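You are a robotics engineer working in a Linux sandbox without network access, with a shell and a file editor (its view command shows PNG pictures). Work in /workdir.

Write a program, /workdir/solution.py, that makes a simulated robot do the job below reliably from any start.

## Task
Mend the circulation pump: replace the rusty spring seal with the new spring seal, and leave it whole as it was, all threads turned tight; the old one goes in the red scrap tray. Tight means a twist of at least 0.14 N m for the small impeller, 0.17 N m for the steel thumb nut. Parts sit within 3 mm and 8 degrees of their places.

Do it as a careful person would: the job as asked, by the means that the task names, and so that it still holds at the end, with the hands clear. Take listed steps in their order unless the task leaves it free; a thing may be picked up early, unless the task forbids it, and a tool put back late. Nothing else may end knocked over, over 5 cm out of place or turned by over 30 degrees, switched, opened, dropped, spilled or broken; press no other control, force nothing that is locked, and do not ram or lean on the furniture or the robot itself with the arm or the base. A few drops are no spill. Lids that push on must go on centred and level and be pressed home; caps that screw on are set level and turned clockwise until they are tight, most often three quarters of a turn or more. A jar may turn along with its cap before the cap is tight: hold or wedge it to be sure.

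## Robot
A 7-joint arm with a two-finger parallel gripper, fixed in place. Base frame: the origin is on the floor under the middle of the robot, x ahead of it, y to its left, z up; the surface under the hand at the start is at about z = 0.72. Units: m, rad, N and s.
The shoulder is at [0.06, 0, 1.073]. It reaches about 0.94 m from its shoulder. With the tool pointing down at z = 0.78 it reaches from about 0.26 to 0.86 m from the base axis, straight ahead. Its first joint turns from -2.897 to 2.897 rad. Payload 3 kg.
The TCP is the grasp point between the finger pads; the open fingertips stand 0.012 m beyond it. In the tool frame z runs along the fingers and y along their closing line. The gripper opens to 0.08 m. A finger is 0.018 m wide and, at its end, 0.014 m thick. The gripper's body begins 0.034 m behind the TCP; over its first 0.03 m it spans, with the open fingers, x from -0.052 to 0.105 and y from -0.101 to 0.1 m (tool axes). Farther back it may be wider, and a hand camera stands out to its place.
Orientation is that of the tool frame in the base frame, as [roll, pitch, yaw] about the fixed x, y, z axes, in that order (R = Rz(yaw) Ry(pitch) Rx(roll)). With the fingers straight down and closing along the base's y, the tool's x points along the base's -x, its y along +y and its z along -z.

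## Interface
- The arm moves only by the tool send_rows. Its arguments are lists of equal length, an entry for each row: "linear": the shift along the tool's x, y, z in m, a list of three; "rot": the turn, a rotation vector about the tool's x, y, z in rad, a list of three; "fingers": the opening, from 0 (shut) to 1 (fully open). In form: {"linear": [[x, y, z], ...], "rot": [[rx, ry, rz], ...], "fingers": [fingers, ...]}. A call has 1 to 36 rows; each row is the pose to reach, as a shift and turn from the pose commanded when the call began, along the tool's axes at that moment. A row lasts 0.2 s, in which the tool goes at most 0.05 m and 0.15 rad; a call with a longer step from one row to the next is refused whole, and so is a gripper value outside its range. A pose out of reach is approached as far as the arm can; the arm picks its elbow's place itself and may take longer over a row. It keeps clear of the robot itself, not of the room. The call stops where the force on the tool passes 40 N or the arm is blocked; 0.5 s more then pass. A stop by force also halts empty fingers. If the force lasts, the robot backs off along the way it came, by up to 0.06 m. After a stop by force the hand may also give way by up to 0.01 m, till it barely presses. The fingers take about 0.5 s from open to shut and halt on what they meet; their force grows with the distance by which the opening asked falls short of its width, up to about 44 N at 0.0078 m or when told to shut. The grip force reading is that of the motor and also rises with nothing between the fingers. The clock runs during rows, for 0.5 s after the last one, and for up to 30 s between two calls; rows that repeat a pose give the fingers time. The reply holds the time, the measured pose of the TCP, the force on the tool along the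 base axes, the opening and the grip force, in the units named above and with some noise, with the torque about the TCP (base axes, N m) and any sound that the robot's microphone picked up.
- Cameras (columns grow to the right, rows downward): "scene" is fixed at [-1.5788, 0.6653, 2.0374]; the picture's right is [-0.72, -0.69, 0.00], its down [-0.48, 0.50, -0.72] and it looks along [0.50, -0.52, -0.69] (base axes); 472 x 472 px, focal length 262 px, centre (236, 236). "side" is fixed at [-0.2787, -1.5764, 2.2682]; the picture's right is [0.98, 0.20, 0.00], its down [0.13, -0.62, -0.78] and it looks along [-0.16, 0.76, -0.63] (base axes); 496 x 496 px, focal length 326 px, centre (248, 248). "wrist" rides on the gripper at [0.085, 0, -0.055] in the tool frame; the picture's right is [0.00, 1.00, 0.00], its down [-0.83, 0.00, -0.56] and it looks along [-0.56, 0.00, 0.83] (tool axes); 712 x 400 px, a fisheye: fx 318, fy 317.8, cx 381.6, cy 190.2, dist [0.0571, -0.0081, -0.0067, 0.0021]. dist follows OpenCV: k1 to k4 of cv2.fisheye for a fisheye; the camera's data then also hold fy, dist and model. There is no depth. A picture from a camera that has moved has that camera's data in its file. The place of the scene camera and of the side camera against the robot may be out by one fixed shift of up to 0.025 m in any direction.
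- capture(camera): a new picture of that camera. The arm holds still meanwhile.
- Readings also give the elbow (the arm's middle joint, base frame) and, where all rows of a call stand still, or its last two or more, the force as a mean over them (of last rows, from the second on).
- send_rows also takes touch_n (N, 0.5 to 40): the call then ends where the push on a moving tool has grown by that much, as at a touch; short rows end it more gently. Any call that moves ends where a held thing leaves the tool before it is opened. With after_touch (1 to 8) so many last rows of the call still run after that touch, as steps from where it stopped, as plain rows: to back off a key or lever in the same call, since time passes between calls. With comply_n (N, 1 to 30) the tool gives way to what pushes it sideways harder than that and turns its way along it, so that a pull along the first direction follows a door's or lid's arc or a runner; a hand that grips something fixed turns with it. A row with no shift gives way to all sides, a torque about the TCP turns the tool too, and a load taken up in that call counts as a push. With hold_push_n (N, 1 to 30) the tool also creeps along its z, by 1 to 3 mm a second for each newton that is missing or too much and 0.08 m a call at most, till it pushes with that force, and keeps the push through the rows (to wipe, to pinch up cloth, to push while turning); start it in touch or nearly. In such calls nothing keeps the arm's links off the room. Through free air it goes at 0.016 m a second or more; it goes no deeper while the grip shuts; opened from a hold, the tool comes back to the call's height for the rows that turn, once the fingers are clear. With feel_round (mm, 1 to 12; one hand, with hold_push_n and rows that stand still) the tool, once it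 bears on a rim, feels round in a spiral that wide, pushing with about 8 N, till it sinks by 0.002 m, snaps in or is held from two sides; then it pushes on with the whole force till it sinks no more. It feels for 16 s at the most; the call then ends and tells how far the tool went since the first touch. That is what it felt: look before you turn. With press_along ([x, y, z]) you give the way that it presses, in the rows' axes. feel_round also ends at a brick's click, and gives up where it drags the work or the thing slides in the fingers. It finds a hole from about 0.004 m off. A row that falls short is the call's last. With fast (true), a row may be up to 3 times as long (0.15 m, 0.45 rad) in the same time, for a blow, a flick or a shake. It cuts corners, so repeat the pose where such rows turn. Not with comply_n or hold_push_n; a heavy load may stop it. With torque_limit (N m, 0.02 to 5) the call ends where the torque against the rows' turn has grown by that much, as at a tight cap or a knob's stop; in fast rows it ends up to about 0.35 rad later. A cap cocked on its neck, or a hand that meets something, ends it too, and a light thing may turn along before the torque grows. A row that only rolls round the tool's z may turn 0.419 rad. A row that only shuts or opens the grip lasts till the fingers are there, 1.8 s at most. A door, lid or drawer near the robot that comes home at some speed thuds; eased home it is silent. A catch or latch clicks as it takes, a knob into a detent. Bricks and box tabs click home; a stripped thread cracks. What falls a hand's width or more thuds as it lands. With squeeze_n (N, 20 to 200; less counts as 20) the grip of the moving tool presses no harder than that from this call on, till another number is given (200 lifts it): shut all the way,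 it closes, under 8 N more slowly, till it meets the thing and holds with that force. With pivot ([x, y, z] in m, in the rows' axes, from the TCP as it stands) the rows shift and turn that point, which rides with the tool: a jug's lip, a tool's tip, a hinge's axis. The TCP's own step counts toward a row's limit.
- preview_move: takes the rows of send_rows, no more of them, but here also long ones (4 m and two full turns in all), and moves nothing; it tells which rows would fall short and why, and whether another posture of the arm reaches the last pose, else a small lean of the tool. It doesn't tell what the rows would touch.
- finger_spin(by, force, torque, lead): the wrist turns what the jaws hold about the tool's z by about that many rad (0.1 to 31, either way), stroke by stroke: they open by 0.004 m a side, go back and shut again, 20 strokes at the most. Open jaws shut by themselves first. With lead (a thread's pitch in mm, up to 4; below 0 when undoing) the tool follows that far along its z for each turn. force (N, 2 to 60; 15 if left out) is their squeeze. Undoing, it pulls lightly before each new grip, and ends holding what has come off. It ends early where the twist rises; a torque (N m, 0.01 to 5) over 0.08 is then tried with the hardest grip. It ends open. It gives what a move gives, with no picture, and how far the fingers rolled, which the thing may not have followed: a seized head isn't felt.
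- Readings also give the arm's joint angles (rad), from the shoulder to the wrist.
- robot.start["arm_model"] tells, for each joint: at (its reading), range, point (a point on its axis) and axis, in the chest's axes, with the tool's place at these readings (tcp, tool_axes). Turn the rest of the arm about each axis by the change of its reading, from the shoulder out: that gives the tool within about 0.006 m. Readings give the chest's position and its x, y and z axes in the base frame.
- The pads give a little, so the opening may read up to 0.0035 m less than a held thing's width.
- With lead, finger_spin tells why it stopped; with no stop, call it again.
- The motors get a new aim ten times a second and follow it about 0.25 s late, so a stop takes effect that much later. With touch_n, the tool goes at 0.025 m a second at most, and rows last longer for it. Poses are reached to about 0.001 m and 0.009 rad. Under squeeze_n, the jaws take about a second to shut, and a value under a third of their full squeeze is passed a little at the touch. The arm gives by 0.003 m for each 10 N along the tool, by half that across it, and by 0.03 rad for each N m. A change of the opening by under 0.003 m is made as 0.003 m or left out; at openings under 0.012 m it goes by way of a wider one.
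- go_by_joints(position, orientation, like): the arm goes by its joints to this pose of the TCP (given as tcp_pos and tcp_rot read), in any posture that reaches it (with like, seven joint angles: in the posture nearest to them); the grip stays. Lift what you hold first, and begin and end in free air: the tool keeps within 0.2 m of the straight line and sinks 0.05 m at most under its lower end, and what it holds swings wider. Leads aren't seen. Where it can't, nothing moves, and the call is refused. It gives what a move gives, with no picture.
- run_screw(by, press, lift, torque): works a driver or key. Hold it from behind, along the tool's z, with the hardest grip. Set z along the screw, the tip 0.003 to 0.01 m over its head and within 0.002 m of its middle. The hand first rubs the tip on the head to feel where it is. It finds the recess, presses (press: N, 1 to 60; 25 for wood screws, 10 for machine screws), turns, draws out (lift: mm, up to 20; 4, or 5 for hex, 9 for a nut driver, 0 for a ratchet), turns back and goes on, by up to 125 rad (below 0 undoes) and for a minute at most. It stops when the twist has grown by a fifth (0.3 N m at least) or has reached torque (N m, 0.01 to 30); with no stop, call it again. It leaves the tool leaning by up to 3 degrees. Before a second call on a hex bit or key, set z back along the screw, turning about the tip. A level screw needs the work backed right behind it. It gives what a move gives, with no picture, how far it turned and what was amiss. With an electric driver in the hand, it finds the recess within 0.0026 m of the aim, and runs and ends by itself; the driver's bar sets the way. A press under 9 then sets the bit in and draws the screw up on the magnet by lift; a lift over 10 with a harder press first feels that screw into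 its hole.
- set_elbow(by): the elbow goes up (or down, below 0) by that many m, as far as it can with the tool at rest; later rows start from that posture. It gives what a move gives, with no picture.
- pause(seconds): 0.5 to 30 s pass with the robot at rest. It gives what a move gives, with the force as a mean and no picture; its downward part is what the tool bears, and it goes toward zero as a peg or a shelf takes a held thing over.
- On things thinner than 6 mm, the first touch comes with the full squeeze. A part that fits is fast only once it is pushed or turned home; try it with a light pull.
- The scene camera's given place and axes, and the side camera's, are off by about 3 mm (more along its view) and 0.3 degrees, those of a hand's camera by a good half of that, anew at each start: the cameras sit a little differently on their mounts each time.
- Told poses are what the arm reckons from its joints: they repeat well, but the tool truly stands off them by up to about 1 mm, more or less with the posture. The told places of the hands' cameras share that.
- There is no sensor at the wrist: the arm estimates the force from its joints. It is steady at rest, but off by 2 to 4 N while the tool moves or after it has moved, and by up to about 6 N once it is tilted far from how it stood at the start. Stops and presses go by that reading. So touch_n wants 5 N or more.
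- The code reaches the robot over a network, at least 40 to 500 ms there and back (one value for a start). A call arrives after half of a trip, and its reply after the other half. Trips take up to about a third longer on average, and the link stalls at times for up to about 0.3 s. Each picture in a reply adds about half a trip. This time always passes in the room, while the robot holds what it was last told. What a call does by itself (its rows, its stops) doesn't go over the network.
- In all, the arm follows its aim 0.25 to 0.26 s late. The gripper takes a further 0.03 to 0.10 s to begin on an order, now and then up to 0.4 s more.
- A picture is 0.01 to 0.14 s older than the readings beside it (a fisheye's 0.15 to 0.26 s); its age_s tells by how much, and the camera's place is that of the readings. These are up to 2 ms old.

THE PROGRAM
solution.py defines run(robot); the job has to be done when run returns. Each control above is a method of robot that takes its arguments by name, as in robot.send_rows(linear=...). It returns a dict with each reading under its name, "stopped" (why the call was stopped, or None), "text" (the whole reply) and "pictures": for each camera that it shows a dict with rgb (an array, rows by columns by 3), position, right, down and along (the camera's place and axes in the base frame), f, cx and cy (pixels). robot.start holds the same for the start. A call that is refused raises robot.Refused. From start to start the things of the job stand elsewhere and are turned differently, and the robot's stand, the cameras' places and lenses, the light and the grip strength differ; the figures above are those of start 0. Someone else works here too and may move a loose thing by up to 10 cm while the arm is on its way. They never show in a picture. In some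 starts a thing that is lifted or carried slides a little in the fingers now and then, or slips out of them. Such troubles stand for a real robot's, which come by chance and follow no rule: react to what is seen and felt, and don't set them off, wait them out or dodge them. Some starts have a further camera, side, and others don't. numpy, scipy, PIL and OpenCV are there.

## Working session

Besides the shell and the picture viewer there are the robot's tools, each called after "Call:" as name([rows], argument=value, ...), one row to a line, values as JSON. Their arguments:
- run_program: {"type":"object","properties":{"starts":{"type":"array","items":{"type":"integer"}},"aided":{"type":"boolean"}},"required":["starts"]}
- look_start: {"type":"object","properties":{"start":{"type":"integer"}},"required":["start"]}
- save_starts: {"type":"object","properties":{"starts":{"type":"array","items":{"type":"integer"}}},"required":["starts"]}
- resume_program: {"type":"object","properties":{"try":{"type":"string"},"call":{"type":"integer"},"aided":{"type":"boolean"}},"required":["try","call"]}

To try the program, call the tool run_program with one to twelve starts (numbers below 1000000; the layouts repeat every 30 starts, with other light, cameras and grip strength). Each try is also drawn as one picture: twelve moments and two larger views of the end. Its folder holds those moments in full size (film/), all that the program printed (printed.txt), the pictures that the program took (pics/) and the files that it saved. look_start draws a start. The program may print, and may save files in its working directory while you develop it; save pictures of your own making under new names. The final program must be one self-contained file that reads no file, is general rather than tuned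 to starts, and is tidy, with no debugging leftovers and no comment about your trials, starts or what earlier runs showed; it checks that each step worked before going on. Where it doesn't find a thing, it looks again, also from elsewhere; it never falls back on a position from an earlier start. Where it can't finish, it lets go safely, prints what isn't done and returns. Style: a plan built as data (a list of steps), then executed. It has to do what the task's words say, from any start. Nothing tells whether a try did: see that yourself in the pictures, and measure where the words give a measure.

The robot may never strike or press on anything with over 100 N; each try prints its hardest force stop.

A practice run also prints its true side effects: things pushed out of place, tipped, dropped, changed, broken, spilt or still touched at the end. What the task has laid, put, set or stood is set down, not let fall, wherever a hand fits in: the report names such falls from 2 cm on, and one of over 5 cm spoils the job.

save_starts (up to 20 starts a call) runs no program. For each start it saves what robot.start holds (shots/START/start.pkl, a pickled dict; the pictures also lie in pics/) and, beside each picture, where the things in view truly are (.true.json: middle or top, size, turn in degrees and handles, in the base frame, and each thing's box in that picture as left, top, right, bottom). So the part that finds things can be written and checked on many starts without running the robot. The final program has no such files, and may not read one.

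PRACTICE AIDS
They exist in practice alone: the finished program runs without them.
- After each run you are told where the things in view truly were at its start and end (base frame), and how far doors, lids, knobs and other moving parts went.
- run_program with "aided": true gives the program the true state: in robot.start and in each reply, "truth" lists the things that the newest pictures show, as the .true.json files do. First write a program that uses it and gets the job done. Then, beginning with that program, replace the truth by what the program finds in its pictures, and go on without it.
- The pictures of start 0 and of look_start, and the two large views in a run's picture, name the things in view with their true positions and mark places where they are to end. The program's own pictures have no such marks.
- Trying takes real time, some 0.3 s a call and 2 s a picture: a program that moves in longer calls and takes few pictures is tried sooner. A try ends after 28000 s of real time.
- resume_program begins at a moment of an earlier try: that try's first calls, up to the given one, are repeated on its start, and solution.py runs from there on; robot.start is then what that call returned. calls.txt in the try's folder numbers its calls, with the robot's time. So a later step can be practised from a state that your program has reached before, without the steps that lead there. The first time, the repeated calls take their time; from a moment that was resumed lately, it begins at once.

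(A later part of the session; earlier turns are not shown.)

```bash
cd /workdir && ls && wc -l src/* && cat build.sh && cat src/a_model.py src/b_vision.py
```

```text
base.py
build.sh
dev_wrap.py
ed.py
ex1.py
ex10.py
ex11.py
ex12.py
ex13.py
ex14.py
ex2.py
ex3.py
ex4.py
ex5.py
ex6.py
ex7.py
ex8.py
ex9.py
lg.sh
mounts.pkl
pics
runs
shots
sl.sh
solution.py
src
src_018
src_022
src_023
start0
summ.py
summ2.py
t1.py
t10.py
t11.py
t12.py
t13.py
t14.py
t15.py
t16.py
t17.py
t18.py
t2.py
t3.py
t4.py
t5.py
t6.py
t7.py
t8.py
t9.py
t_common.py
v
vw.py
  186 src/a_model.py
  217 src/b_vision.py
  214 src/c_bench.py
  143 src/d_arm.py
  529 src/e_mechanic.py
   37 src/f_plan.py
 1326 total
#!/bin/bash
# usage: build.sh final | build.sh dev [RESUME] [LAST] [experiment file]
cd /workdir
cat src/[a-y]_*.py | python3 -c "
import sys,re
s=sys.stdin.read(); s=re.sub(r'\n+(# -{64})', r'\n\n\n\1', s); sys.stdout.write(s.rstrip('\n')+'\n')" > solution.py
if [ "$1" = dev ]; then
  printf "\nRESUME = ${2:-None}\nLAST = ${3:-None}\nEXPERIMENT = None\n" >> solution.py
  cat dev_wrap.py >> solution.py
  [ -n "$4" ] && cat $4 >> solution.py
fi
python3 -c "import ast;ast.parse(open('solution.py').read())"; python3 -m pyflakes solution.py 2>/dev/null | head; wc -l solution.py
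"""Mends the circulation pump: strips it, swaps the spring seal, builds it up and tightens it.

The wrist camera finds the pump and every loose part; touch confirms heights and twist.
Lengths are in m. A pose is [x, y, z, yaw] of a part's underside; a tipped part has a pitch too.
"""
from dataclasses import dataclass
from typing import NamedTuple

import cv2
import numpy as np
from scipy import ndimage
from scipy.optimize import least_squares
from scipy.spatial.transform import Rotation

UP = np.array([0.0, 0.0, 1.0])
TABLE_GUESS = 0.72
FINGERTIP = 0.012
FULL_OPENING = 0.08


class Setback(Exception):
    """A step has gone wrong."""


class Cramped(Setback):
    """There is no room for the hand."""


class Slipped(Setback):
    """The held part has left the fingers."""


# ---------------------------------------------------------------- shapes

class Drum(NamedTuple):
    """An upright cylinder in a part's own frame; a plain one shows no edges while the part stands."""
    radius: float
    bottom: float
    top: float
    bore: float = 0.0
    x: float = 0.0
    y: float = 0.0
    plain: bool = False


STUD_ANGLES = np.radians([125.0, -125.0, 0.0])
STUDS = 0.058 * np.c_[np.cos(STUD_ANGLES), np.sin(STUD_ANGLES)]

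JIG = (Drum(0.049, 0, 0.074), Drum(0.005, 0, 0.099),
       *(Drum(0.009, 0.06, 0.068, 0, x, y) for x, y in STUDS),
       *(Drum(0.003, 0, 0.132, 0, x, y) for x, y in STUDS))
PLATE_HALF, PLATE_TOP = 0.068, 0.007
TRAY_HALF, TRAY_FLOOR, TRAY_RIM = np.array([0.06, 0.05]), 0.004, 0.03


class Kind(NamedTuple):
    """What is known of a sort of part. It is gripped by the first drum of its shape."""
    shape: tuple
    seat: float          # its underside over the table when it is fitted
    grip: float          # the TCP over its underside
    entry: float         # the height over the seat below which it may meet the pump
    face: tuple          # inner radius, outer radius and height of a face of even colour
    tint: tuple          # that face's lightness, redness and blueness against the table (from, to)
    feeler: float        # the opening at which the fingertips land on its top
    rest: float = 0.0    # the height over the seat at which its thread or push fit begins
    turns: float = 0.0   # of its thread
    twist: float = 0.0   # N m that count as tight
    push: float = 7.0    # N with which it is pressed home
    keyed: bool = False  # its yaw matters

    @property
    def width(self):
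        return 2 * self.shape[0].radius

    @property
    def height(self):
        return self.shape[0].top

    @property
    def footprint(self):
        return max(drum.radius for drum in self.shape)

    @property
    def opening(self):
        return self.width + 0.01

    def grip_height(self, tilt):
        """The TCP over the underside, with the corners of tilted fingers clear of the ground."""
        return np.maximum(self.grip, 0.0015 + FINGERTIP * np.cos(tilt) + 0.0105 * abs(np.sin(tilt)))


NUT = Kind(shape=(Drum(0.0124, 0.005, 0.013, 0.0033), Drum(0.0075, 0, 0.005, 0.0033, plain=True)),
           seat=0.121, grip=0.0155, entry=0.011, face=(0.004, 0.011, 0.013),
           tint=((-1.0, 2), (-0.25, 0.05), (0.06, 0.45)), feeler=0.0, rest=0.0063, turns=6.1, twist=0.17)
HOUSING = Kind(shape=(Drum(0.0205, 0.054, 0.080, 0.0157), Drum(0.0452, 0, 0.054),
                      *(Drum(0.009, 0.047, 0.053, 0.004, x, y) for x, y in STUDS),
                      *(Drum(0.008, 0.047, 0.053, 0, 0.86 * x, 0.86 * y, True) for x, y in STUDS),
                      *(Drum(0.011, 0.018, 0.040, 0, x, 0, True) for x in (-0.046, -0.056, -0.066))),
               seat=0.068, grip=0.074, entry=0.064, face=(0.022, 0.043, 0.054),
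               tint=((-4, -0.7), (-0.25, 0.25), (-0.1, 0.5)), feeler=0.024, push=10.0, keyed=True)
RING = Kind(shape=(Drum(0.0193, 0, 0.0084, 0.0155),),
            seat=0.1074, grip=0.0135, entry=0.011, face=(0.0155, 0.019, 0.0084),
            tint=((-1.5, 2), (0.0, 0.45), (-3, -0.25)), feeler=0.034)
IMPELLER = Kind(shape=(Drum(0.015, 0.0205, 0.031, 0.0115), Drum(0.0282, 0.0076, 0.019)),
                seat=0.087, grip=0.0335, entry=0.012, face=(0.017, 0.027, 0.02),
                tint=((-0.7, 2), (-0.15, 0.05), (0.035, 0.3)), feeler=0.013, rest=0.0045, turns=3.2, twist=0.14)
NEW_SEAL = Kind(shape=(Drum(0.0113, 0, 0.016, 0.005),),
                seat=0.071, grip=0.0165, entry=0.028, face=(0.005, 0.0095, 0.016),
                tint=((-1.2, 2), (-3, -0.2), (0.42, 3)), feeler=0.015, rest=0.016, push=22.0)
OLD_SEAL = NEW_SEAL._replace(tint=((-4, -0.5), (-0.2, 0.5), (-0.4, 0.4)))


@dataclass(eq=False)
class Part:
    kind: Kind
    home: np.ndarray         # its pose in the whole pump
    pose: np.ndarray = None  # where it was last seen; None while it is held or lost
    fitted: bool = True      # it is on its stud, shaft or seat
    spot: np.ndarray = None  # a place on the table that is kept for it


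def heading(angle):
    """The level unit vector(s) at this angle from the base's x."""
    return np.stack([np.cos(angle), np.sin(angle), np.zeros_like(angle)], -1)


def wrap(angle):
    return (angle + np.pi) % (2 * np.pi) - np.pi


def tipped(pose):
    return len(pose) > 4


def axes_of(pose):
    return Rotation.from_euler("ZY", [pose[3], pose[4] if tipped(pose) else 0]).as_matrix()


def placed(pose, points):
    """Points of a thing's own frame, in the room."""
    return pose[:3] + np.asarray(points) @ axes_of(pose).T


def local(pose, points):
    """Points of the room, in a thing's own frame."""
    return (np.asarray(points) - pose[:3]) @ axes_of(pose)


def apart(a, b):
    """The level distance between points."""
    return np.linalg.norm(np.asarray(a)[..., :2] - np.asarray(b)[..., :2], axis=-1)


def tool_axes(yaw, tilt=0.0):
    """The tool pointing down, its camera looking towards yaw; tilt swings the fingers that way."""
    angles = np.stack(np.broadcast_arrays(yaw, -np.asarray(tilt)), -1)
    return Rotation.from_euler("ZY", angles).as_matrix() @ np.diag([-1.0, 1.0, -1.0])


def circle(radius, count=24):
    return radius * heading(np.arange(count) * 2 * np.pi / count)


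def hand_boxes(opening):
    """The fingers, the palm and the camera as boxes (low corner, high corner) in the tool frame."""
    w = opening / 2
    finger = [((-0.010, w, -0.010), (0.010, w + 0.015, FINGERTIP)),
              ((-0.011, w + 0.004, -0.036), (0.011, w + 0.026, -0.010))]
    mirrored = [((a[0], -b[1], a[2]), (b[0], -a[1], b[2])) for a, b in finger]
    body = [((-0.021, -0.102, -0.075), (0.021, 0.102, -0.034)),
            ((-0.034, -0.109, -0.130), (0.034, 0.109, -0.075)),
            ((0.000, -0.024, -0.130), (0.110, 0.024, -0.047))]
    return np.array(finger + mirrored + body)


def hand_points(opening):
    """Points all over the surface of the hand and the wrist, in the tool frame."""
    points = []
    for low, high in hand_boxes(opening):
        counts = np.ceil((high - low) / 0.009).astype(int)
        index = np.indices(counts + 1).reshape(3, -1).T
        points.append(low + (high - low) * index[((index == 0) | (index == counts)).any(1)] / counts)
    wrist = [(0.033, 0.046), (0.043, 0.046), *((0.053, back) for back in np.arange(0.046, 0.1, 0.009)),
             *((0.058, back) for back in np.arange(0.1, 0.16, 0.01)),
             *((0.070, back) for back in np.arange(0.16, 0.31, 0.03))]
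    return np.concatenate(points + [circle(radius, 48) - back * UP for radius, back in wrist])
# ---------------------------------------------------------------- pictures

class View:
    """A wrist picture that is read at points of the room."""

    def __init__(self, picture, tcp, axes, opening, mount):
        self.picture, self.tcp, self.axes, self.opening = picture, tcp, axes, opening
        log = np.log(np.asarray(picture["rgb"], np.float32) + 12)
        # Channels: lightness, redness, blueness.
        mix = np.float32([[1 / 3, 1 / 3, 1 / 3], [1, -1, 0], [-0.5, -0.5, 1]])
        self.colour = cv2.GaussianBlur(log @ mix.T, (0, 0), 0.9)
        self.slopes = [cv2.Sobel(self.colour, cv2.CV_32F, *way, scale=1 / 8) for way in ((1, 0), (0, 1))]
        self.set_mount(mount)

    def set_mount(self, mount):
        """Corrects the camera's told place by a shift and a turn in its own axes."""
        told = np.array([self.picture[key] for key in ("right", "down", "along")], float)
        self.eye = np.asarray(self.picture["position"], float) + mount[:3] @ told
        self.frame = Rotation.from_rotvec(mount[3:]).as_matrix() @ told

    def pixels(self, points):
        lens = self.picture
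        x, y, z = np.moveaxis((points - self.eye) @ self.frame.T, -1, 0)
        radius = np.hypot(x, y) + 1e-12
        angle = np.minimum(np.arctan2(radius, z), 1.4)
        bent = angle * np.polyval([*lens["dist"][::-1], 1], angle ** 2) / radius
        return np.stack([lens["cx"] + lens["f"] * bent * x, lens["cy"] + lens["fy"] * bent * y], -1)

    def sees(self, points):
        """Which points lie inside the picture and are not behind the fingers."""
        pixels, lens = self.pixels(points), self.picture
        seen = ((pixels > 2) & (pixels < np.array(self.colour.shape[1::-1]) - 3)).all(-1)
        seen &= np.hypot(pixels[..., 0] - lens["cx"], pixels[..., 1] - lens["cy"]) < 1.14 * lens["f"]
        eye = (self.eye - self.tcp) @ self.axes
        ray = (points - self.eye) @ self.axes + 1e-9
        for low, high in hand_boxes(self.opening)[:5]:
            a, b = (low - eye) / ray, (high - eye) / ray
            enter, leave = np.minimum(a, b).max(-1), np.maximum(a, b).min(-1)
            seen &= (enter > leave) | (enter > 0.99) | (leave < 0)
        return seen

    @staticmethod
    def sample(image, pixels):
        count = pixels.size // 2
        rows = np.resize(pixels.astype(np.float32), (count // 1024 + 1, 1024, 2))
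        values = cv2.remap(image, rows, None, cv2.INTER_LINEAR).reshape(-1, 3)
        return values[:count].reshape(*pixels.shape[:-1], 3)

    def colours(self, points):
        return self.sample(self.colour, self.pixels(points))

    def edges(self, points, tangents):
        """How fast the colour changes across and along the given lines."""
        pixels = self.pixels(points)
        way = self.pixels(points + 1e-4 * tangents) - pixels
        way /= np.linalg.norm(way, axis=-1, keepdims=True) + 1e-12
        dx, dy = (self.sample(slope, pixels) for slope in self.slopes)
        across, along = dx * way[..., 1:] - dy * way[..., :1], dx * way[..., :1] + dy * way[..., 1:]
        return np.linalg.norm(across, axis=-1), np.linalg.norm(along, axis=-1)


def hidden(points, eye, shape, pose):
    """Which points have the shape between them and the eye."""
    points = local(pose, points)
    ray = local(pose, eye) - points
    covered = np.zeros(points.shape[:-1], bool)
    for drum in shape:
        ends = [np.clip((z - points[..., 2]) / ray[..., 2], 0, 1) for z in (drum.bottom + 3e-4, drum.top - 3e-4)]
        low, high = np.minimum(*ends), np.maximum(*ends)
        offset, flat = [drum.x, drum.y] - points[..., :2], ray[..., :2]
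        nearest = np.clip((offset * flat).sum(-1) / ((flat ** 2).sum(-1) + 1e-12), low, high)
        gap = np.linalg.norm(offset - nearest[..., None] * flat, axis=-1)
        covered |= (high > low) & (gap < drum.radius - 3e-4)
    return covered


def outline(view, shape, pose):
    """Points and tangents of the rims and flanks that the view shows of a shape."""
    points, tangents, eye = [], [], local(pose, view.eye)
    for drum in (drum for drum in shape if tipped(pose) or not drum.plain):
        middle = np.array([drum.x, drum.y, 0])
        near_end = drum.top if eye[2] > drum.bottom else drum.bottom
        for radius, z in ((drum.radius, drum.top), (drum.radius, drum.bottom), (drum.bore, near_end)):
            angles = np.linspace(0, 2 * np.pi, int(min(radius / 2.5e-4, 90)), endpoint=False)
            points.append(middle + radius * heading(angles) + z * UP)
            tangents.append(heading(angles + np.pi / 2))
        dx, dy, _ = eye - middle
        if np.hypot(dx, dy) > 1.5 * drum.radius:
            heights = np.arange(drum.bottom + 0.001, drum.top, 0.002)[:, None] * UP
            for side in (-1, 1):
                angle = np.arctan2(dy, dx) + side * np.arccos(drum.radius / np.hypot(dx, dy))
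                points.append(middle + drum.radius * heading(angle) + heights)
                tangents.append(np.tile(UP, (len(heights), 1)))
    points, tangents = placed(pose, np.concatenate(points)), np.concatenate(tangents) @ axes_of(pose).T
    facing = ~hidden(points, view.eye, shape, pose)
    shown = facing & view.sees(points)
    return points[shown], tangents[shown], shown.sum() / max(facing.sum(), 1)


def fit(view, shape, pose, reach, free="xy", turn=0.1):
    """Slides the outline of a shape onto the picture's edges.

    free names the entries of the pose that may change (w is the yaw), by about reach or turn.
    Gives the best pose and how well it matches, from 0 (not at all) to 1.
    """
    pose = np.array(pose, float)
    columns = ["xyzw".index(name) for name in free]
    span = np.array([reach, reach, reach, turn])
    while True:
        points, tangents, share = outline(view, shape, pose)
        if share < 0.4:
            return pose, 0.0
        if span[0] < 2e-4:
            across, along = view.edges(points, tangents)
            return pose, float(np.mean((across ** 2 - along ** 2) / (across ** 2 + along ** 2 + 4e-4)))
        count = max(2, int(np.ceil(span[0] / 9e-4)))
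        steps = np.zeros(((2 * count + 1) ** len(free), 4))
        steps[:, columns] = np.indices([2 * count + 1] * len(free)).reshape(len(free), -1).T - count
        steps *= span / count
        cos, sin = np.cos(steps[:, None, 3:]), np.sin(steps[:, None, 3:])

        def turned(vectors):
            level = vectors * [1, 1, 0]
            return vectors + (cos - 1) * level + sin * np.cross(UP, level)

        moved = pose[:3] + steps[:, None, :3] + turned(points - pose[:3])
        across, along = view.edges(moved, turned(tangents))
        pose[:4] += steps[np.argmax(np.sqrt(np.maximum(across - 0.5 * along, 0) + 0.01).sum(1))]
        span = span / count * 0.8


def floor_grid(centre, half, cell, z):
    """A level square of points about a centre."""
    steps = np.arange(-half, half + cell / 2, cell)
    x, y = np.meshgrid(centre[0] + steps, centre[1] + steps, indexing="ij")
    return np.stack([x, y, np.full_like(x, z)], -1)


def ramp(values, zero, one):
    return np.clip((values - zero) / (one - zero), 0, 1)


def ring_mean(image, inner, outer, cell):
    """The mean of a map over a ring about each cell."""
    count = int(np.ceil(outer / cell))
    radius = cell * np.hypot(*np.mgrid[-count:count + 1, -count:count + 1])
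    ring = ((radius >= inner) & (radius <= outer)).astype(np.float32)
    return cv2.filter2D(image.astype(np.float32), -1, ring / ring.sum(), borderType=cv2.BORDER_CONSTANT)


def peaks(score, size, count):
    """The indices of the highest local maxima of a map."""
    where = np.argwhere(score == ndimage.maximum_filter(score, size))
    return [tuple(index) for index in where[np.argsort(-score[tuple(where.T)])[:count]]]


def spot_pump(view, level):
    """Looks for a black drum with three grey nuts over a blue plate. Gives a rough pose and a score."""
    cell = 0.003
    usual = np.median(view.colour[40:-80, 150:-100].reshape(-1, 3), axis=0)

    def layer(height):
        points = floor_grid(view.tcp, 0.66, cell, level + height)
        light, red, blue = np.moveaxis(view.colours(points) - usual, -1, 0)
        return points, light, red, blue, view.sees(points)

    _, light, red, blue, seen = layer(0.007)
    plate = ring_mean(seen * ramp(blue, 0.2, 0.45), 0.04, 0.09, cell)
    _, light, red, blue, seen = layer(0.122)
    black = np.where(seen, ramp(light, -0.6, -1.0) * ramp(blue, 0.55, 0.35), 0.5)
    drum = ring_mean(black, 0.018, 0.04, cell) * np.minimum(plate / 0.16, 1)
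    drum *= 1 - ring_mean(black * seen, 0.075, 0.1, cell)
    points, light, red, blue, seen = layer(0.134)
    grey = np.where(seen, ramp(light, -0.8, -0.4) * ramp(blue, -0.04, 0.06) * ramp(blue, 0.5, 0.35), 0.3)
    nut = ring_mean(grey, 0, 0.01, cell) - 0.6 * ring_mean(grey, 0.016, 0.022, cell)
    best, yaws = (None, 0.0), np.radians(np.arange(-180, 180, 2.0))
    near = np.indices((9, 9)).reshape(2, -1).T - 4
    arms = np.rint(heading(yaws[:, None] + STUD_ANGLES)[..., :2] * 0.058 / cell).astype(int)
    for peak in peaks(drum, 15, 4):
        centres = np.clip(peak + near, 21, len(nut) - 22)
        at = centres[:, None, None] + arms
        score = nut[at[..., 0], at[..., 1]].mean(-1) * drum[tuple(centres.T)][:, None]
        i, j = np.unravel_index(np.argmax(score), score.shape)
        if score[i, j] > best[1]:
            best = np.array([*points[tuple(centres[i])][:2], level, yaws[j]]), float(score[i, j])
    return best


def calibrate(views, pump):
    """Finds the pump's pose and the camera's mounting error from the nuts in several views.

    Gives both, and the largest miss of a well-seen nut in pixels.
    """
    tops = np.c_[STUDS, [0.134] * 3]
    mount = np.zeros(6)
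    for reach in (0.012, 0.002):
        sightings = []
        for view in views:
            view.set_mount(mount)
            for stud, top in enumerate(placed(pump, tops)):
                pose, match = fit(view, NUT.shape, [*(top - 0.013 * UP), 0], reach)
                if match > 0.3:
                    sightings.append((view, stud, view.pixels(pose[:3] + 0.013 * UP)))

        def misses(unknown):
            guess = placed(np.array([*unknown[:2], pump[2], unknown[2]]), tops)
            for view in views:
                view.set_mount(unknown[3:])
            off = [view.pixels(guess[stud]) - pixel for view, stud, pixel in sightings]
            return np.r_[np.ravel(off), unknown[3:6] / 0.004, unknown[6:] / 0.006]

        found = least_squares(misses, np.r_[pump[[0, 1, 3]], mount], loss="soft_l1", x_scale=0.001).x
        pump, mount = np.array([*found[:2], pump[2], found[2]]), found[3:]
    off = np.linalg.norm(misses(found)[:-6].reshape(-1, 2), axis=1)
    return pump, mount, off
```

```bash
cd /workdir && cat src/c_bench.py src/d_arm.py
```

```text
# ---------------------------------------------------------------- the bench

class Bench:
    """The table top in the pump's frame, and what stands on it."""
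    CELL, CORNER, SIZE = 0.003, np.array([-0.4, -0.8, 0.0]), (310, 534)

    def __init__(self, pump, views):
        self.pump, self.level = pump, pump[2]
        self.flat = self.CORNER + self.CELL * np.stack([*np.indices(self.SIZE), np.zeros(self.SIZE)], -1)
        self.cells = placed(pump, self.flat)
        self.parts, self.tray = [], None
        self.learn_colour(views[0])
        self.chart(views)

    def learn_colour(self, view):
        """The table is the yellowest large surface round the jig."""
        near = self.cells[(abs(apart(self.cells, self.pump) - 0.15) < 0.05)]
        colours = view.colours(near)[view.sees(near)]
        colours = colours[colours[:, 1] < np.median(colours[:, 1]) + 0.25]
        self.colour = np.median(colours[colours[:, 2] <= np.percentile(colours[:, 2], 60)], axis=0)

    def tints(self, view, points):
        """The colours at these points against the table's, allowing for the view's exposure."""
        near = self.cells[::5, ::5][apart(self.cells[::5, ::5], view.tcp) < 0.3]
        tints = view.colours(near)[view.sees(near)] - self.colour
        bare = tints[(abs(tints[:, 1:]) < 0.06).all(1), 0]
        return view.colours(points) - self.colour - [np.median(bare) if len(bare) > 20 else 0, 0, 0]

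    def chart(self, views):
        """Maps the table's outline, the slope of the leaflet behind it and the cabinet at its left end."""
        bare, red = np.zeros((2, *self.SIZE), bool)
        for view in views:
            light, redness, blue = np.moveaxis(self.tints(view, self.cells), -1, 0)
            seen = view.sees(self.cells)
            bare |= seen & (light > -0.9) & (abs(redness - 0.04) < 0.11) & (-0.22 < blue) & (blue < 0.06)
            red |= seen & (redness > 0.12)
        labels = ndimage.label(ndimage.binary_opening(bare | red, iterations=2))[0]
        radius = apart(self.cells, self.pump)
        table = labels == np.argmax(np.bincount(labels[(radius < 0.2) & (labels > 0)], minlength=1))
        jig = (abs(self.flat[..., :2]) < PLATE_HALF + 0.02).all(-1)
        table = ndimage.binary_fill_holes(ndimage.binary_closing(table | jig, np.ones((7, 7))))
        depth = self.flat[..., 0]
        behind = np.where(~table & (np.cumsum(table, 0) > 20), depth, np.inf).min(0)
        behind = ndimage.minimum_filter1d(np.where(behind > 0, behind, np.inf), 7)
        self.top = table & (depth < behind)
        self.rim_gap = ndimage.distance_transform_edt(self.top) * self.CELL
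        self.span = np.percentile(self.flat[self.top][:, 1], [0.5, 99.5])
        self.backdrop = np.clip((depth - behind + 0.005) / np.tan(np.radians(22)), 0, 0.3)
        beyond = self.flat[..., 1] - self.span[1]
        self.backdrop = np.maximum(self.backdrop, np.select([beyond > 0.02, beyond > -0.025], [0.27, 0.17]))

    def lookup(self, chart, points):
        index = np.rint((local(self.pump, points) - self.CORNER)[..., :2] / self.CELL).astype(int)
        return chart[np.clip(index[..., 0], 0, self.SIZE[0] - 1), np.clip(index[..., 1], 0, self.SIZE[1] - 1)]

    def in_tray(self, points, margin=0.0):
        if self.tray is None:
            return np.zeros(np.shape(points)[:-1], bool)
        return (abs(local(self.tray, points)[..., :2]) < TRAY_HALF + margin).all(-1)

    def support(self, points):
        """The height on which a loose part would stand at these points."""
        on_plate = (abs(local(self.pump, points)[..., :2]) < PLATE_HALF).all(-1)
        return self.level + np.where(on_plate, PLATE_TOP, TRAY_FLOOR * self.in_tray(points))

    def foot(self, part):
        """The point of the ground over which a loose part is gripped."""
        top = placed(part.pose, part.kind.height * UP)
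        return np.array([*top[:2], self.support(top)]) if tipped(part.pose) else part.pose[:3]

    def solids(self, without=None):
        return [(JIG, self.pump)] + [(part.kind.shape, part.pose) for part in self.parts
                                     if part is not without and part.pose is not None]

    def heights(self, margins, without=None):
        """The height of everything, with a layer for each margin by which things are grown."""
        heights = self.support(self.cells) - self.level + self.backdrop
        heights[self.in_tray(self.cells) & ~self.in_tray(self.cells, -0.006)] = TRAY_RIM
        for shape, pose in self.solids(without):
            near = apart(self.cells, pose) < 0.085
            cells, tops = self.cells[near], heights[near]
            for drum in shape:
                inside = apart(cells, placed(pose, [drum.x, drum.y, 0])) < drum.radius + self.CELL / 2
                tops[inside] = np.maximum(tops[inside], pose[2] + drum.top - self.level)
            heights[near] = tops
        layers = []
        for margin in margins:
            disc = cv2.getStructuringElement(cv2.MORPH_ELLIPSE, (2 * round(margin / self.CELL) + 1,) * 2)
            layers.append(cv2.dilate(heights + margin * (heights > 0.02), disc))
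        return self.level + np.stack(layers, -1)

    def clearance(self, heights, tcps, axes, points):
        """For each pose of the tool and each layer of heights, how far the given points stand over it."""
        room = tcps[:, None] + points @ np.swapaxes(axes, -1, -2)
        return (room[..., 2:] - self.lookup(heights, room)).min(1)

    def free_spots(self, part, shoulder):
        """Places on the table for a part. Those cost least that are near, roomy and far from the edges."""
        cells, gap, radius = self.cells[::4, ::4], self.rim_gap[::4, ::4], part.kind.footprint
        free = (gap > radius + 0.012) & ~self.in_tray(cells, radius + 0.01)
        free &= (abs(self.flat[::4, ::4, :2]) > PLATE_HALF + radius + 0.008).any(-1)

        def short(distances, wanted):
            return np.maximum(wanted - distances, 0)

        costs = 0.6 * apart(cells, part.home) + 8 * short(gap, 0.09) + 8 * short(apart(cells, self.pump), 0.145)
        costs += 4 * short(0.68, apart(cells, shoulder))
        if part.kind is HOUSING:
            costs += 4 * short(apart(cells, self.tray), 0.16)
        for other in self.parts:
            pose = other.spot if other.fitted else other.pose
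            if other is not part and pose is not None:
                touching, kinds = radius + other.kind.footprint, (part.kind, other.kind)
                free &= other.fitted | (apart(cells, pose) > touching + 0.012)
                # The housing is in the palm's way, but it is back on the pump when the nuts are fetched.
                in_the_way = HOUSING in kinds and NUT not in kinds
                costs += 4 * short(apart(cells, pose), 0.18 if in_the_way else touching + 0.04)
        return cells[free], costs[free]

    def tray_spots(self):
        """Places on the tray's floor; the middle costs least."""
        spots = floor_grid([0, 0], 0.02, 0.01, TRAY_FLOOR).reshape(-1, 3)
        return placed(self.tray, spots), 3 * apart(spots, [0, 0])

    def find_tray(self, view):
        """Updates the tray's pose if the view shows the whole of it."""
        outlines = []
        for height in (0.002, TRAY_RIM):
            points = self.cells + height * UP
            red = view.sees(points) & (self.tints(view, points)[..., 1] > 0.45) & (self.backdrop < 0.2)
            labels, count = ndimage.label(ndimage.binary_closing(red, iterations=2))
            if not count:
                return False
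            blob = self.cells[labels == 1 + np.argmax(np.bincount(labels.ravel())[1:])]
            outlines.append(cv2.convexHull(np.float32(1000 * blob[:, :2])))
        area, common = cv2.intersectConvexConvex(*outlines)
        if area < 0.75 * 4e6 * TRAY_HALF.prod():
            return False
        centre, size, angle = cv2.minAreaRect(common)
        if abs(np.sort(size)[::-1] / 1000 - 2 * TRAY_HALF).max() > 0.012:
            return False
        self.tray = np.array([*np.divide(centre, 1000), self.level, np.radians(angle + 90 * (size[1] > size[0]))])
        return True

    def likeness(self, view, kind, points):
        """How well the colours at these points suit a kind of part, from 0 to 1."""
        low, high = np.transpose(kind.tint)
        tints = self.tints(view, points)
        return ramp(np.minimum(tints - low, high - tints) / [0.2, 0.04, 0.04], -0.5, 0.5).min(-1)

    def in_sight(self, view, points, without):
        seen = view.sees(points)
        for shape, pose in self.solids(without):
            if max(drum.top for drum in shape) + pose[2] > self.level + 0.04:
                seen &= ~hidden(points, view.eye, shape, pose)
        return seen

    def align(self, view, kind, pose, reach):
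        """Fits the outline of a part that stands near this pose. Gives its pose and how well it matches."""
        pose, edges = fit(view, kind.shape, pose, reach)
        if kind.keyed:
            pose, edges = fit(view, kind.shape, self.face_about(view, kind, pose), 0.003, "xyw")
        return pose, edges

    def match(self, view, kind, pose, reach):
        """Gives the pose of a part that shows near this pose by its outline and its colour, and a score."""
        pose, edges = self.align(view, kind, pose, reach)
        inner, outer, height = kind.face
        face = pose[:3] + circle((inner + outer) / 2) + height * UP
        shown = view.sees(face) & ~hidden(face + 0.001 * UP, view.eye, kind.shape, pose)
        colour = self.likeness(view, kind, face)[shown].sum() / max(shown.sum(), 1)
        return (pose, edges + 0.3 * colour) if edges > 0.4 and colour > 0.4 else (None, 0.0)

    def face_about(self, view, kind, pose):
        """Turns a pose so that the lugs and the outlet of the part fall on its colour."""
        body = [drum for drum in kind.shape if not drum.x]
        lugs = np.array([(drum.x + dx, drum.y + dy, drum.top) for drum in kind.shape if drum.x
                         for dx, dy in ((0.006, 0), (-0.006, 0), (0, 0.006), (0, -0.006))])
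        poses = [np.array([*pose[:3], yaw]) for yaw in np.radians(np.arange(-180, 180, 2.0))]
        points = np.array([placed(turned, lugs) for turned in poses])
        ground = view.eye + (points - view.eye) * ((pose[2] - view.eye[2]) / (points - view.eye)[..., 2:])
        telling = view.sees(points) & ~hidden(ground, view.eye, body, pose)
        score = np.where(telling, self.likeness(view, kind, points), 0.6).mean(1)
        return poses[np.argmax(ndimage.uniform_filter1d(score, 3, mode="wrap"))]

    def find(self, view, part, centre, radius):
        """Looks for a loose part within a radius of a centre and updates its pose."""
        kind, cell = part.kind, 0.002
        inner, outer, height = kind.face
        points = floor_grid(centre, radius + outer + 0.02, cell, self.level)
        feet = points + (self.support(points) - self.level)[..., None] * UP
        like = self.likeness(view, kind, feet + height * UP) * self.in_sight(view, feet + height * UP, part)
        score = ring_mean(like, inner, outer, cell) - 0.7 * ring_mean(like, outer + 0.012, outer + 0.018, cell)
        score *= (apart(points, centre) < radius) & self.lookup(ndimage.binary_dilation(self.top, iterations=3), points)
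        for other in self.parts:
            if other is not part and other.kind is kind and other.pose is not None and not other.fitted:
                score *= apart(points, other.pose) > 0.018
        found = [self.match(view, kind, [*feet[peak], 0], 0.003 + outer / 5)
                 for peak in peaks(score, 9, 4) if score[peak] > 0.25]
        pose, _ = max(found, key=lambda one: one[1], default=(None, 0))
        if pose is not None:
            part.pose = pose
        return pose is not None

    def review(self, view):
        """Brings the tray and the loose parts up to date. Gives the parts that the view shows."""
        self.find_tray(view)
        loose = [part for part in self.parts if not part.fitted and part.pose is not None
                 and apart(part.pose, view.tcp) < 0.25
                 and self.in_sight(view, part.pose[None, :3] + part.kind.height * UP, part)[0]]
        shown = [part for part in loose if self.find(view, part, part.pose, 0.012)]
        return shown + [part for part in loose if part not in shown and self.find(view, part, part.pose, 0.125)]


# ---------------------------------------------------------------- the arm

class Arm:
    """Moves the hand, and keeps track of the pose that the robot was last told.

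    A row is a shift and a turn in the tool's axes, and an opening. The wrist angle is that of
    the last joint from the middle of its range; it grows as the hand turns clockwise.
    """
    SWING, WRIST_LIMIT = 2.45, 2.68
    ROLL_PER_ROW, SLIDING_ROLL = 0.41, 0.16

    def __init__(self, robot):
        model = robot.start["arm_model"]
        self.robot, self.wrist_middle = robot, np.mean(model["range"][-1])
        self.shoulder = np.add(robot.start["chest position"], model["point"][1])
        self.read(robot.start)
        self.aim_at_reading()
        self.opening, self.tilt = self.width, np.arctan2(-self.axes[2, 0], -self.axes[2, 2])
        self.load = None

    def read(self, reply):
        self.tcp = np.array(reply["tcp_pos"], float)
        self.axes = Rotation.from_euler("xyz", reply["tcp_rot"]).as_matrix()
        self.width, self.wrist = reply["width"], reply["joint angles"][-1] - self.wrist_middle

    def aim_at_reading(self):
        self.aim, self.aim_axes = self.tcp, self.axes
        self.yaw = np.arctan2(-self.axes[0, 1], self.axes[1, 1])

    def bearing(self, points):
        offset = np.asarray(points)[..., :2] - self.shoulder[:2]
        return np.arctan2(offset[..., 1], offset[..., 0])

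    def turn_to(self, tcps, yaws):
        """The turn that brings the hand to a yaw at a place, and the wrist angle there."""
        unturned = self.wrist + wrap(self.bearing(tcps) - self.bearing(self.tcp))
        wrist = wrap(unturned + self.yaw - yaws)
        return unturned - wrist, wrist

    def yaw_for(self, tcp, wrist):
        """The yaw that the hand has at a place with this wrist angle."""
        return self.yaw + self.turn_to(tcp, self.yaw)[1] - wrist

    def stretch(self, tcps, axes):
        """How much of its length the arm needs for these poses of the tool."""
        along = axes[..., 2]
        wrist = tcps - 0.207 * along - self.shoulder
        outward = wrist - (wrist * along).sum(-1, keepdims=True) * along
        outward /= np.linalg.norm(outward, axis=-1, keepdims=True)
        return np.linalg.norm(wrist - 0.088 * outward, axis=-1) / 0.712

    def send(self, rows, **options):
        """Runs one call. Tells whether it ended at the touch or the torque that was asked for."""
        rows = np.array(rows, float)
        reply = self.robot.send_rows(linear=rows[:, :3].tolist(), rot=rows[:, 3:6].tolist(),
                                     fingers=np.clip(rows[:, 6] / FULL_OPENING, 0, 1).tolist(), **options)
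        self.read(reply)
        self.opening, stop = rows[-1, 6], reply["stopped"] or ""
        shift = self.aim_axes @ rows[-1, :3]
        if "row's line" in stop:
            self.aim = self.aim + shift * (shift @ (self.tcp - self.aim)) / (shift @ shift + 1e-12)
        elif stop or "hold_push_n" in options:
            self.aim_at_reading()
        else:
            self.aim = self.aim + shift
            self.aim_axes = self.aim_axes @ Rotation.from_rotvec(rows[-1, 3:6]).as_matrix()
            self.yaw = np.arctan2(-self.aim_axes[0, 1], self.aim_axes[1, 1])
        if self.load and ("left the tool" in stop or self.width < self.load - 0.004):
            raise Slipped("the part has left the fingers")
        if np.linalg.norm(self.tcp - self.aim) > 0.012:
            self.aim_at_reading()
            raise Setback("the arm has fallen short")
        if stop and "asked" not in stop and "hold_push_n" not in options:
            raise Setback(stop)
        return bool(stop)

    def path(self, tcp, yaw, tilt, step):
        """Poses [x, y, z, yaw, tilt] along a straight line from the present aim on."""
        start = np.array([*self.aim, self.yaw, self.tilt])
        goal = np.array([*tcp, self.yaw + (0 if yaw is None else self.turn_to(tcp, yaw)[0]),
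                         self.tilt if tilt is None else tilt])
        count = max(np.linalg.norm((goal - start)[:3]) / step, np.linalg.norm((goal - start)[3:]) / 0.125, 1)
        return np.linspace(start, goal, int(np.ceil(count)) + 1)

    def move(self, tcp, yaw=None, tilt=None, opening=None, step=0.047, **options):
        """Goes along a straight line and comes to rest. Tells whether a touch ended the move."""
        path = self.path(tcp, yaw, tilt, step)
        path = np.vstack([path[1:], path[-1]])
        for poses in np.array_split(path, int(np.ceil(len(path) / 24))):
            turns = Rotation.from_matrix(self.aim_axes.T @ tool_axes(poses[:, 3], poses[:, 4])).as_rotvec()
            openings = np.full(len(poses), self.opening if opening is None else opening)
            try:
                if self.send(np.c_[(poses[:, :3] - self.aim) @ self.aim_axes, turns, openings], **options):
                    return True
            except Setback:
                self.tilt = np.arctan2(-self.axes[2, 0], -self.axes[2, 2])
                raise
            self.tilt = poses[-1, 4]
        if not options:
            self.ease_aim_to_reading()
        return False

    def ease_aim_to_reading(self):
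        """Keeps the reckoned aim from drifting away from the robot's own."""
        off = Rotation.from_matrix(self.aim_axes.T @ self.axes).as_rotvec()
        self.aim = self.aim + 0.3 * (self.tcp - self.aim)
        self.aim_axes = self.aim_axes @ Rotation.from_rotvec(0.3 * off).as_matrix()

    def settle(self, tcp, yaw=None):
        """Goes to a place in free air and trims away what it misses by."""
        self.move(tcp, yaw, 0.0)
        for _ in range(2):
            if apart(tcp, self.tcp) > 0.0005:
                self.move(self.aim + 0.7 * (tcp - self.tcp))

    def rise(self, z, **options):
        return self.move([*self.aim[:2], z], **options)

    def lower(self, z, force=6.0, slow=0.018):
        """Goes down by feel, the last stretch slowly. Tells whether a touch ended the move."""
        return any(self.move([*self.aim[:2], goal], step=step, touch_n=force)
                   for goal, step in ((z + slow, 0.005), (z, 0.0015)) if self.aim[2] > goal + 0.001)

    def set_fingers(self, opening, **options):
        self.send([(0, 0, 0, 0, 0, 0, opening)], **options)

    def roll_angles(self, angle, per_row):
        count = int(np.ceil(abs(angle) / per_row + 1e-6))
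        return np.arange(1, count + 1) * angle / count

    def roll(self, angle, per_row=ROLL_PER_ROW, **options):
        """Turns the hand clockwise on the spot. Tells whether the torque ended the turn."""
        return self.send([(0, 0, 0, 0, 0, a, self.opening) for a in self.roll_angles(angle, per_row)], **options)

    def stroke(self, way, rise, shut, per_row=ROLL_PER_ROW):
        """Grips, turns to the end of the wrist's swing and follows the thread."""
        angles = self.roll_angles(way * self.SWING - self.wrist, per_row)
        self.send([*((0, 0, 0, 0, 0, angle, shut) for angle in (0, *angles)), (0, 0, -rise, 0, 0, angles[-1], shut)])

    def wind_up(self, way, wide):
        """Opens the fingers and turns back to where a stroke that way begins."""
        angles = self.roll_angles(-way * self.SWING - self.wrist, self.ROLL_PER_ROW)
        self.send([(0, 0, 0, 0, 0, angle, wide) for angle in (0, *angles)])
```

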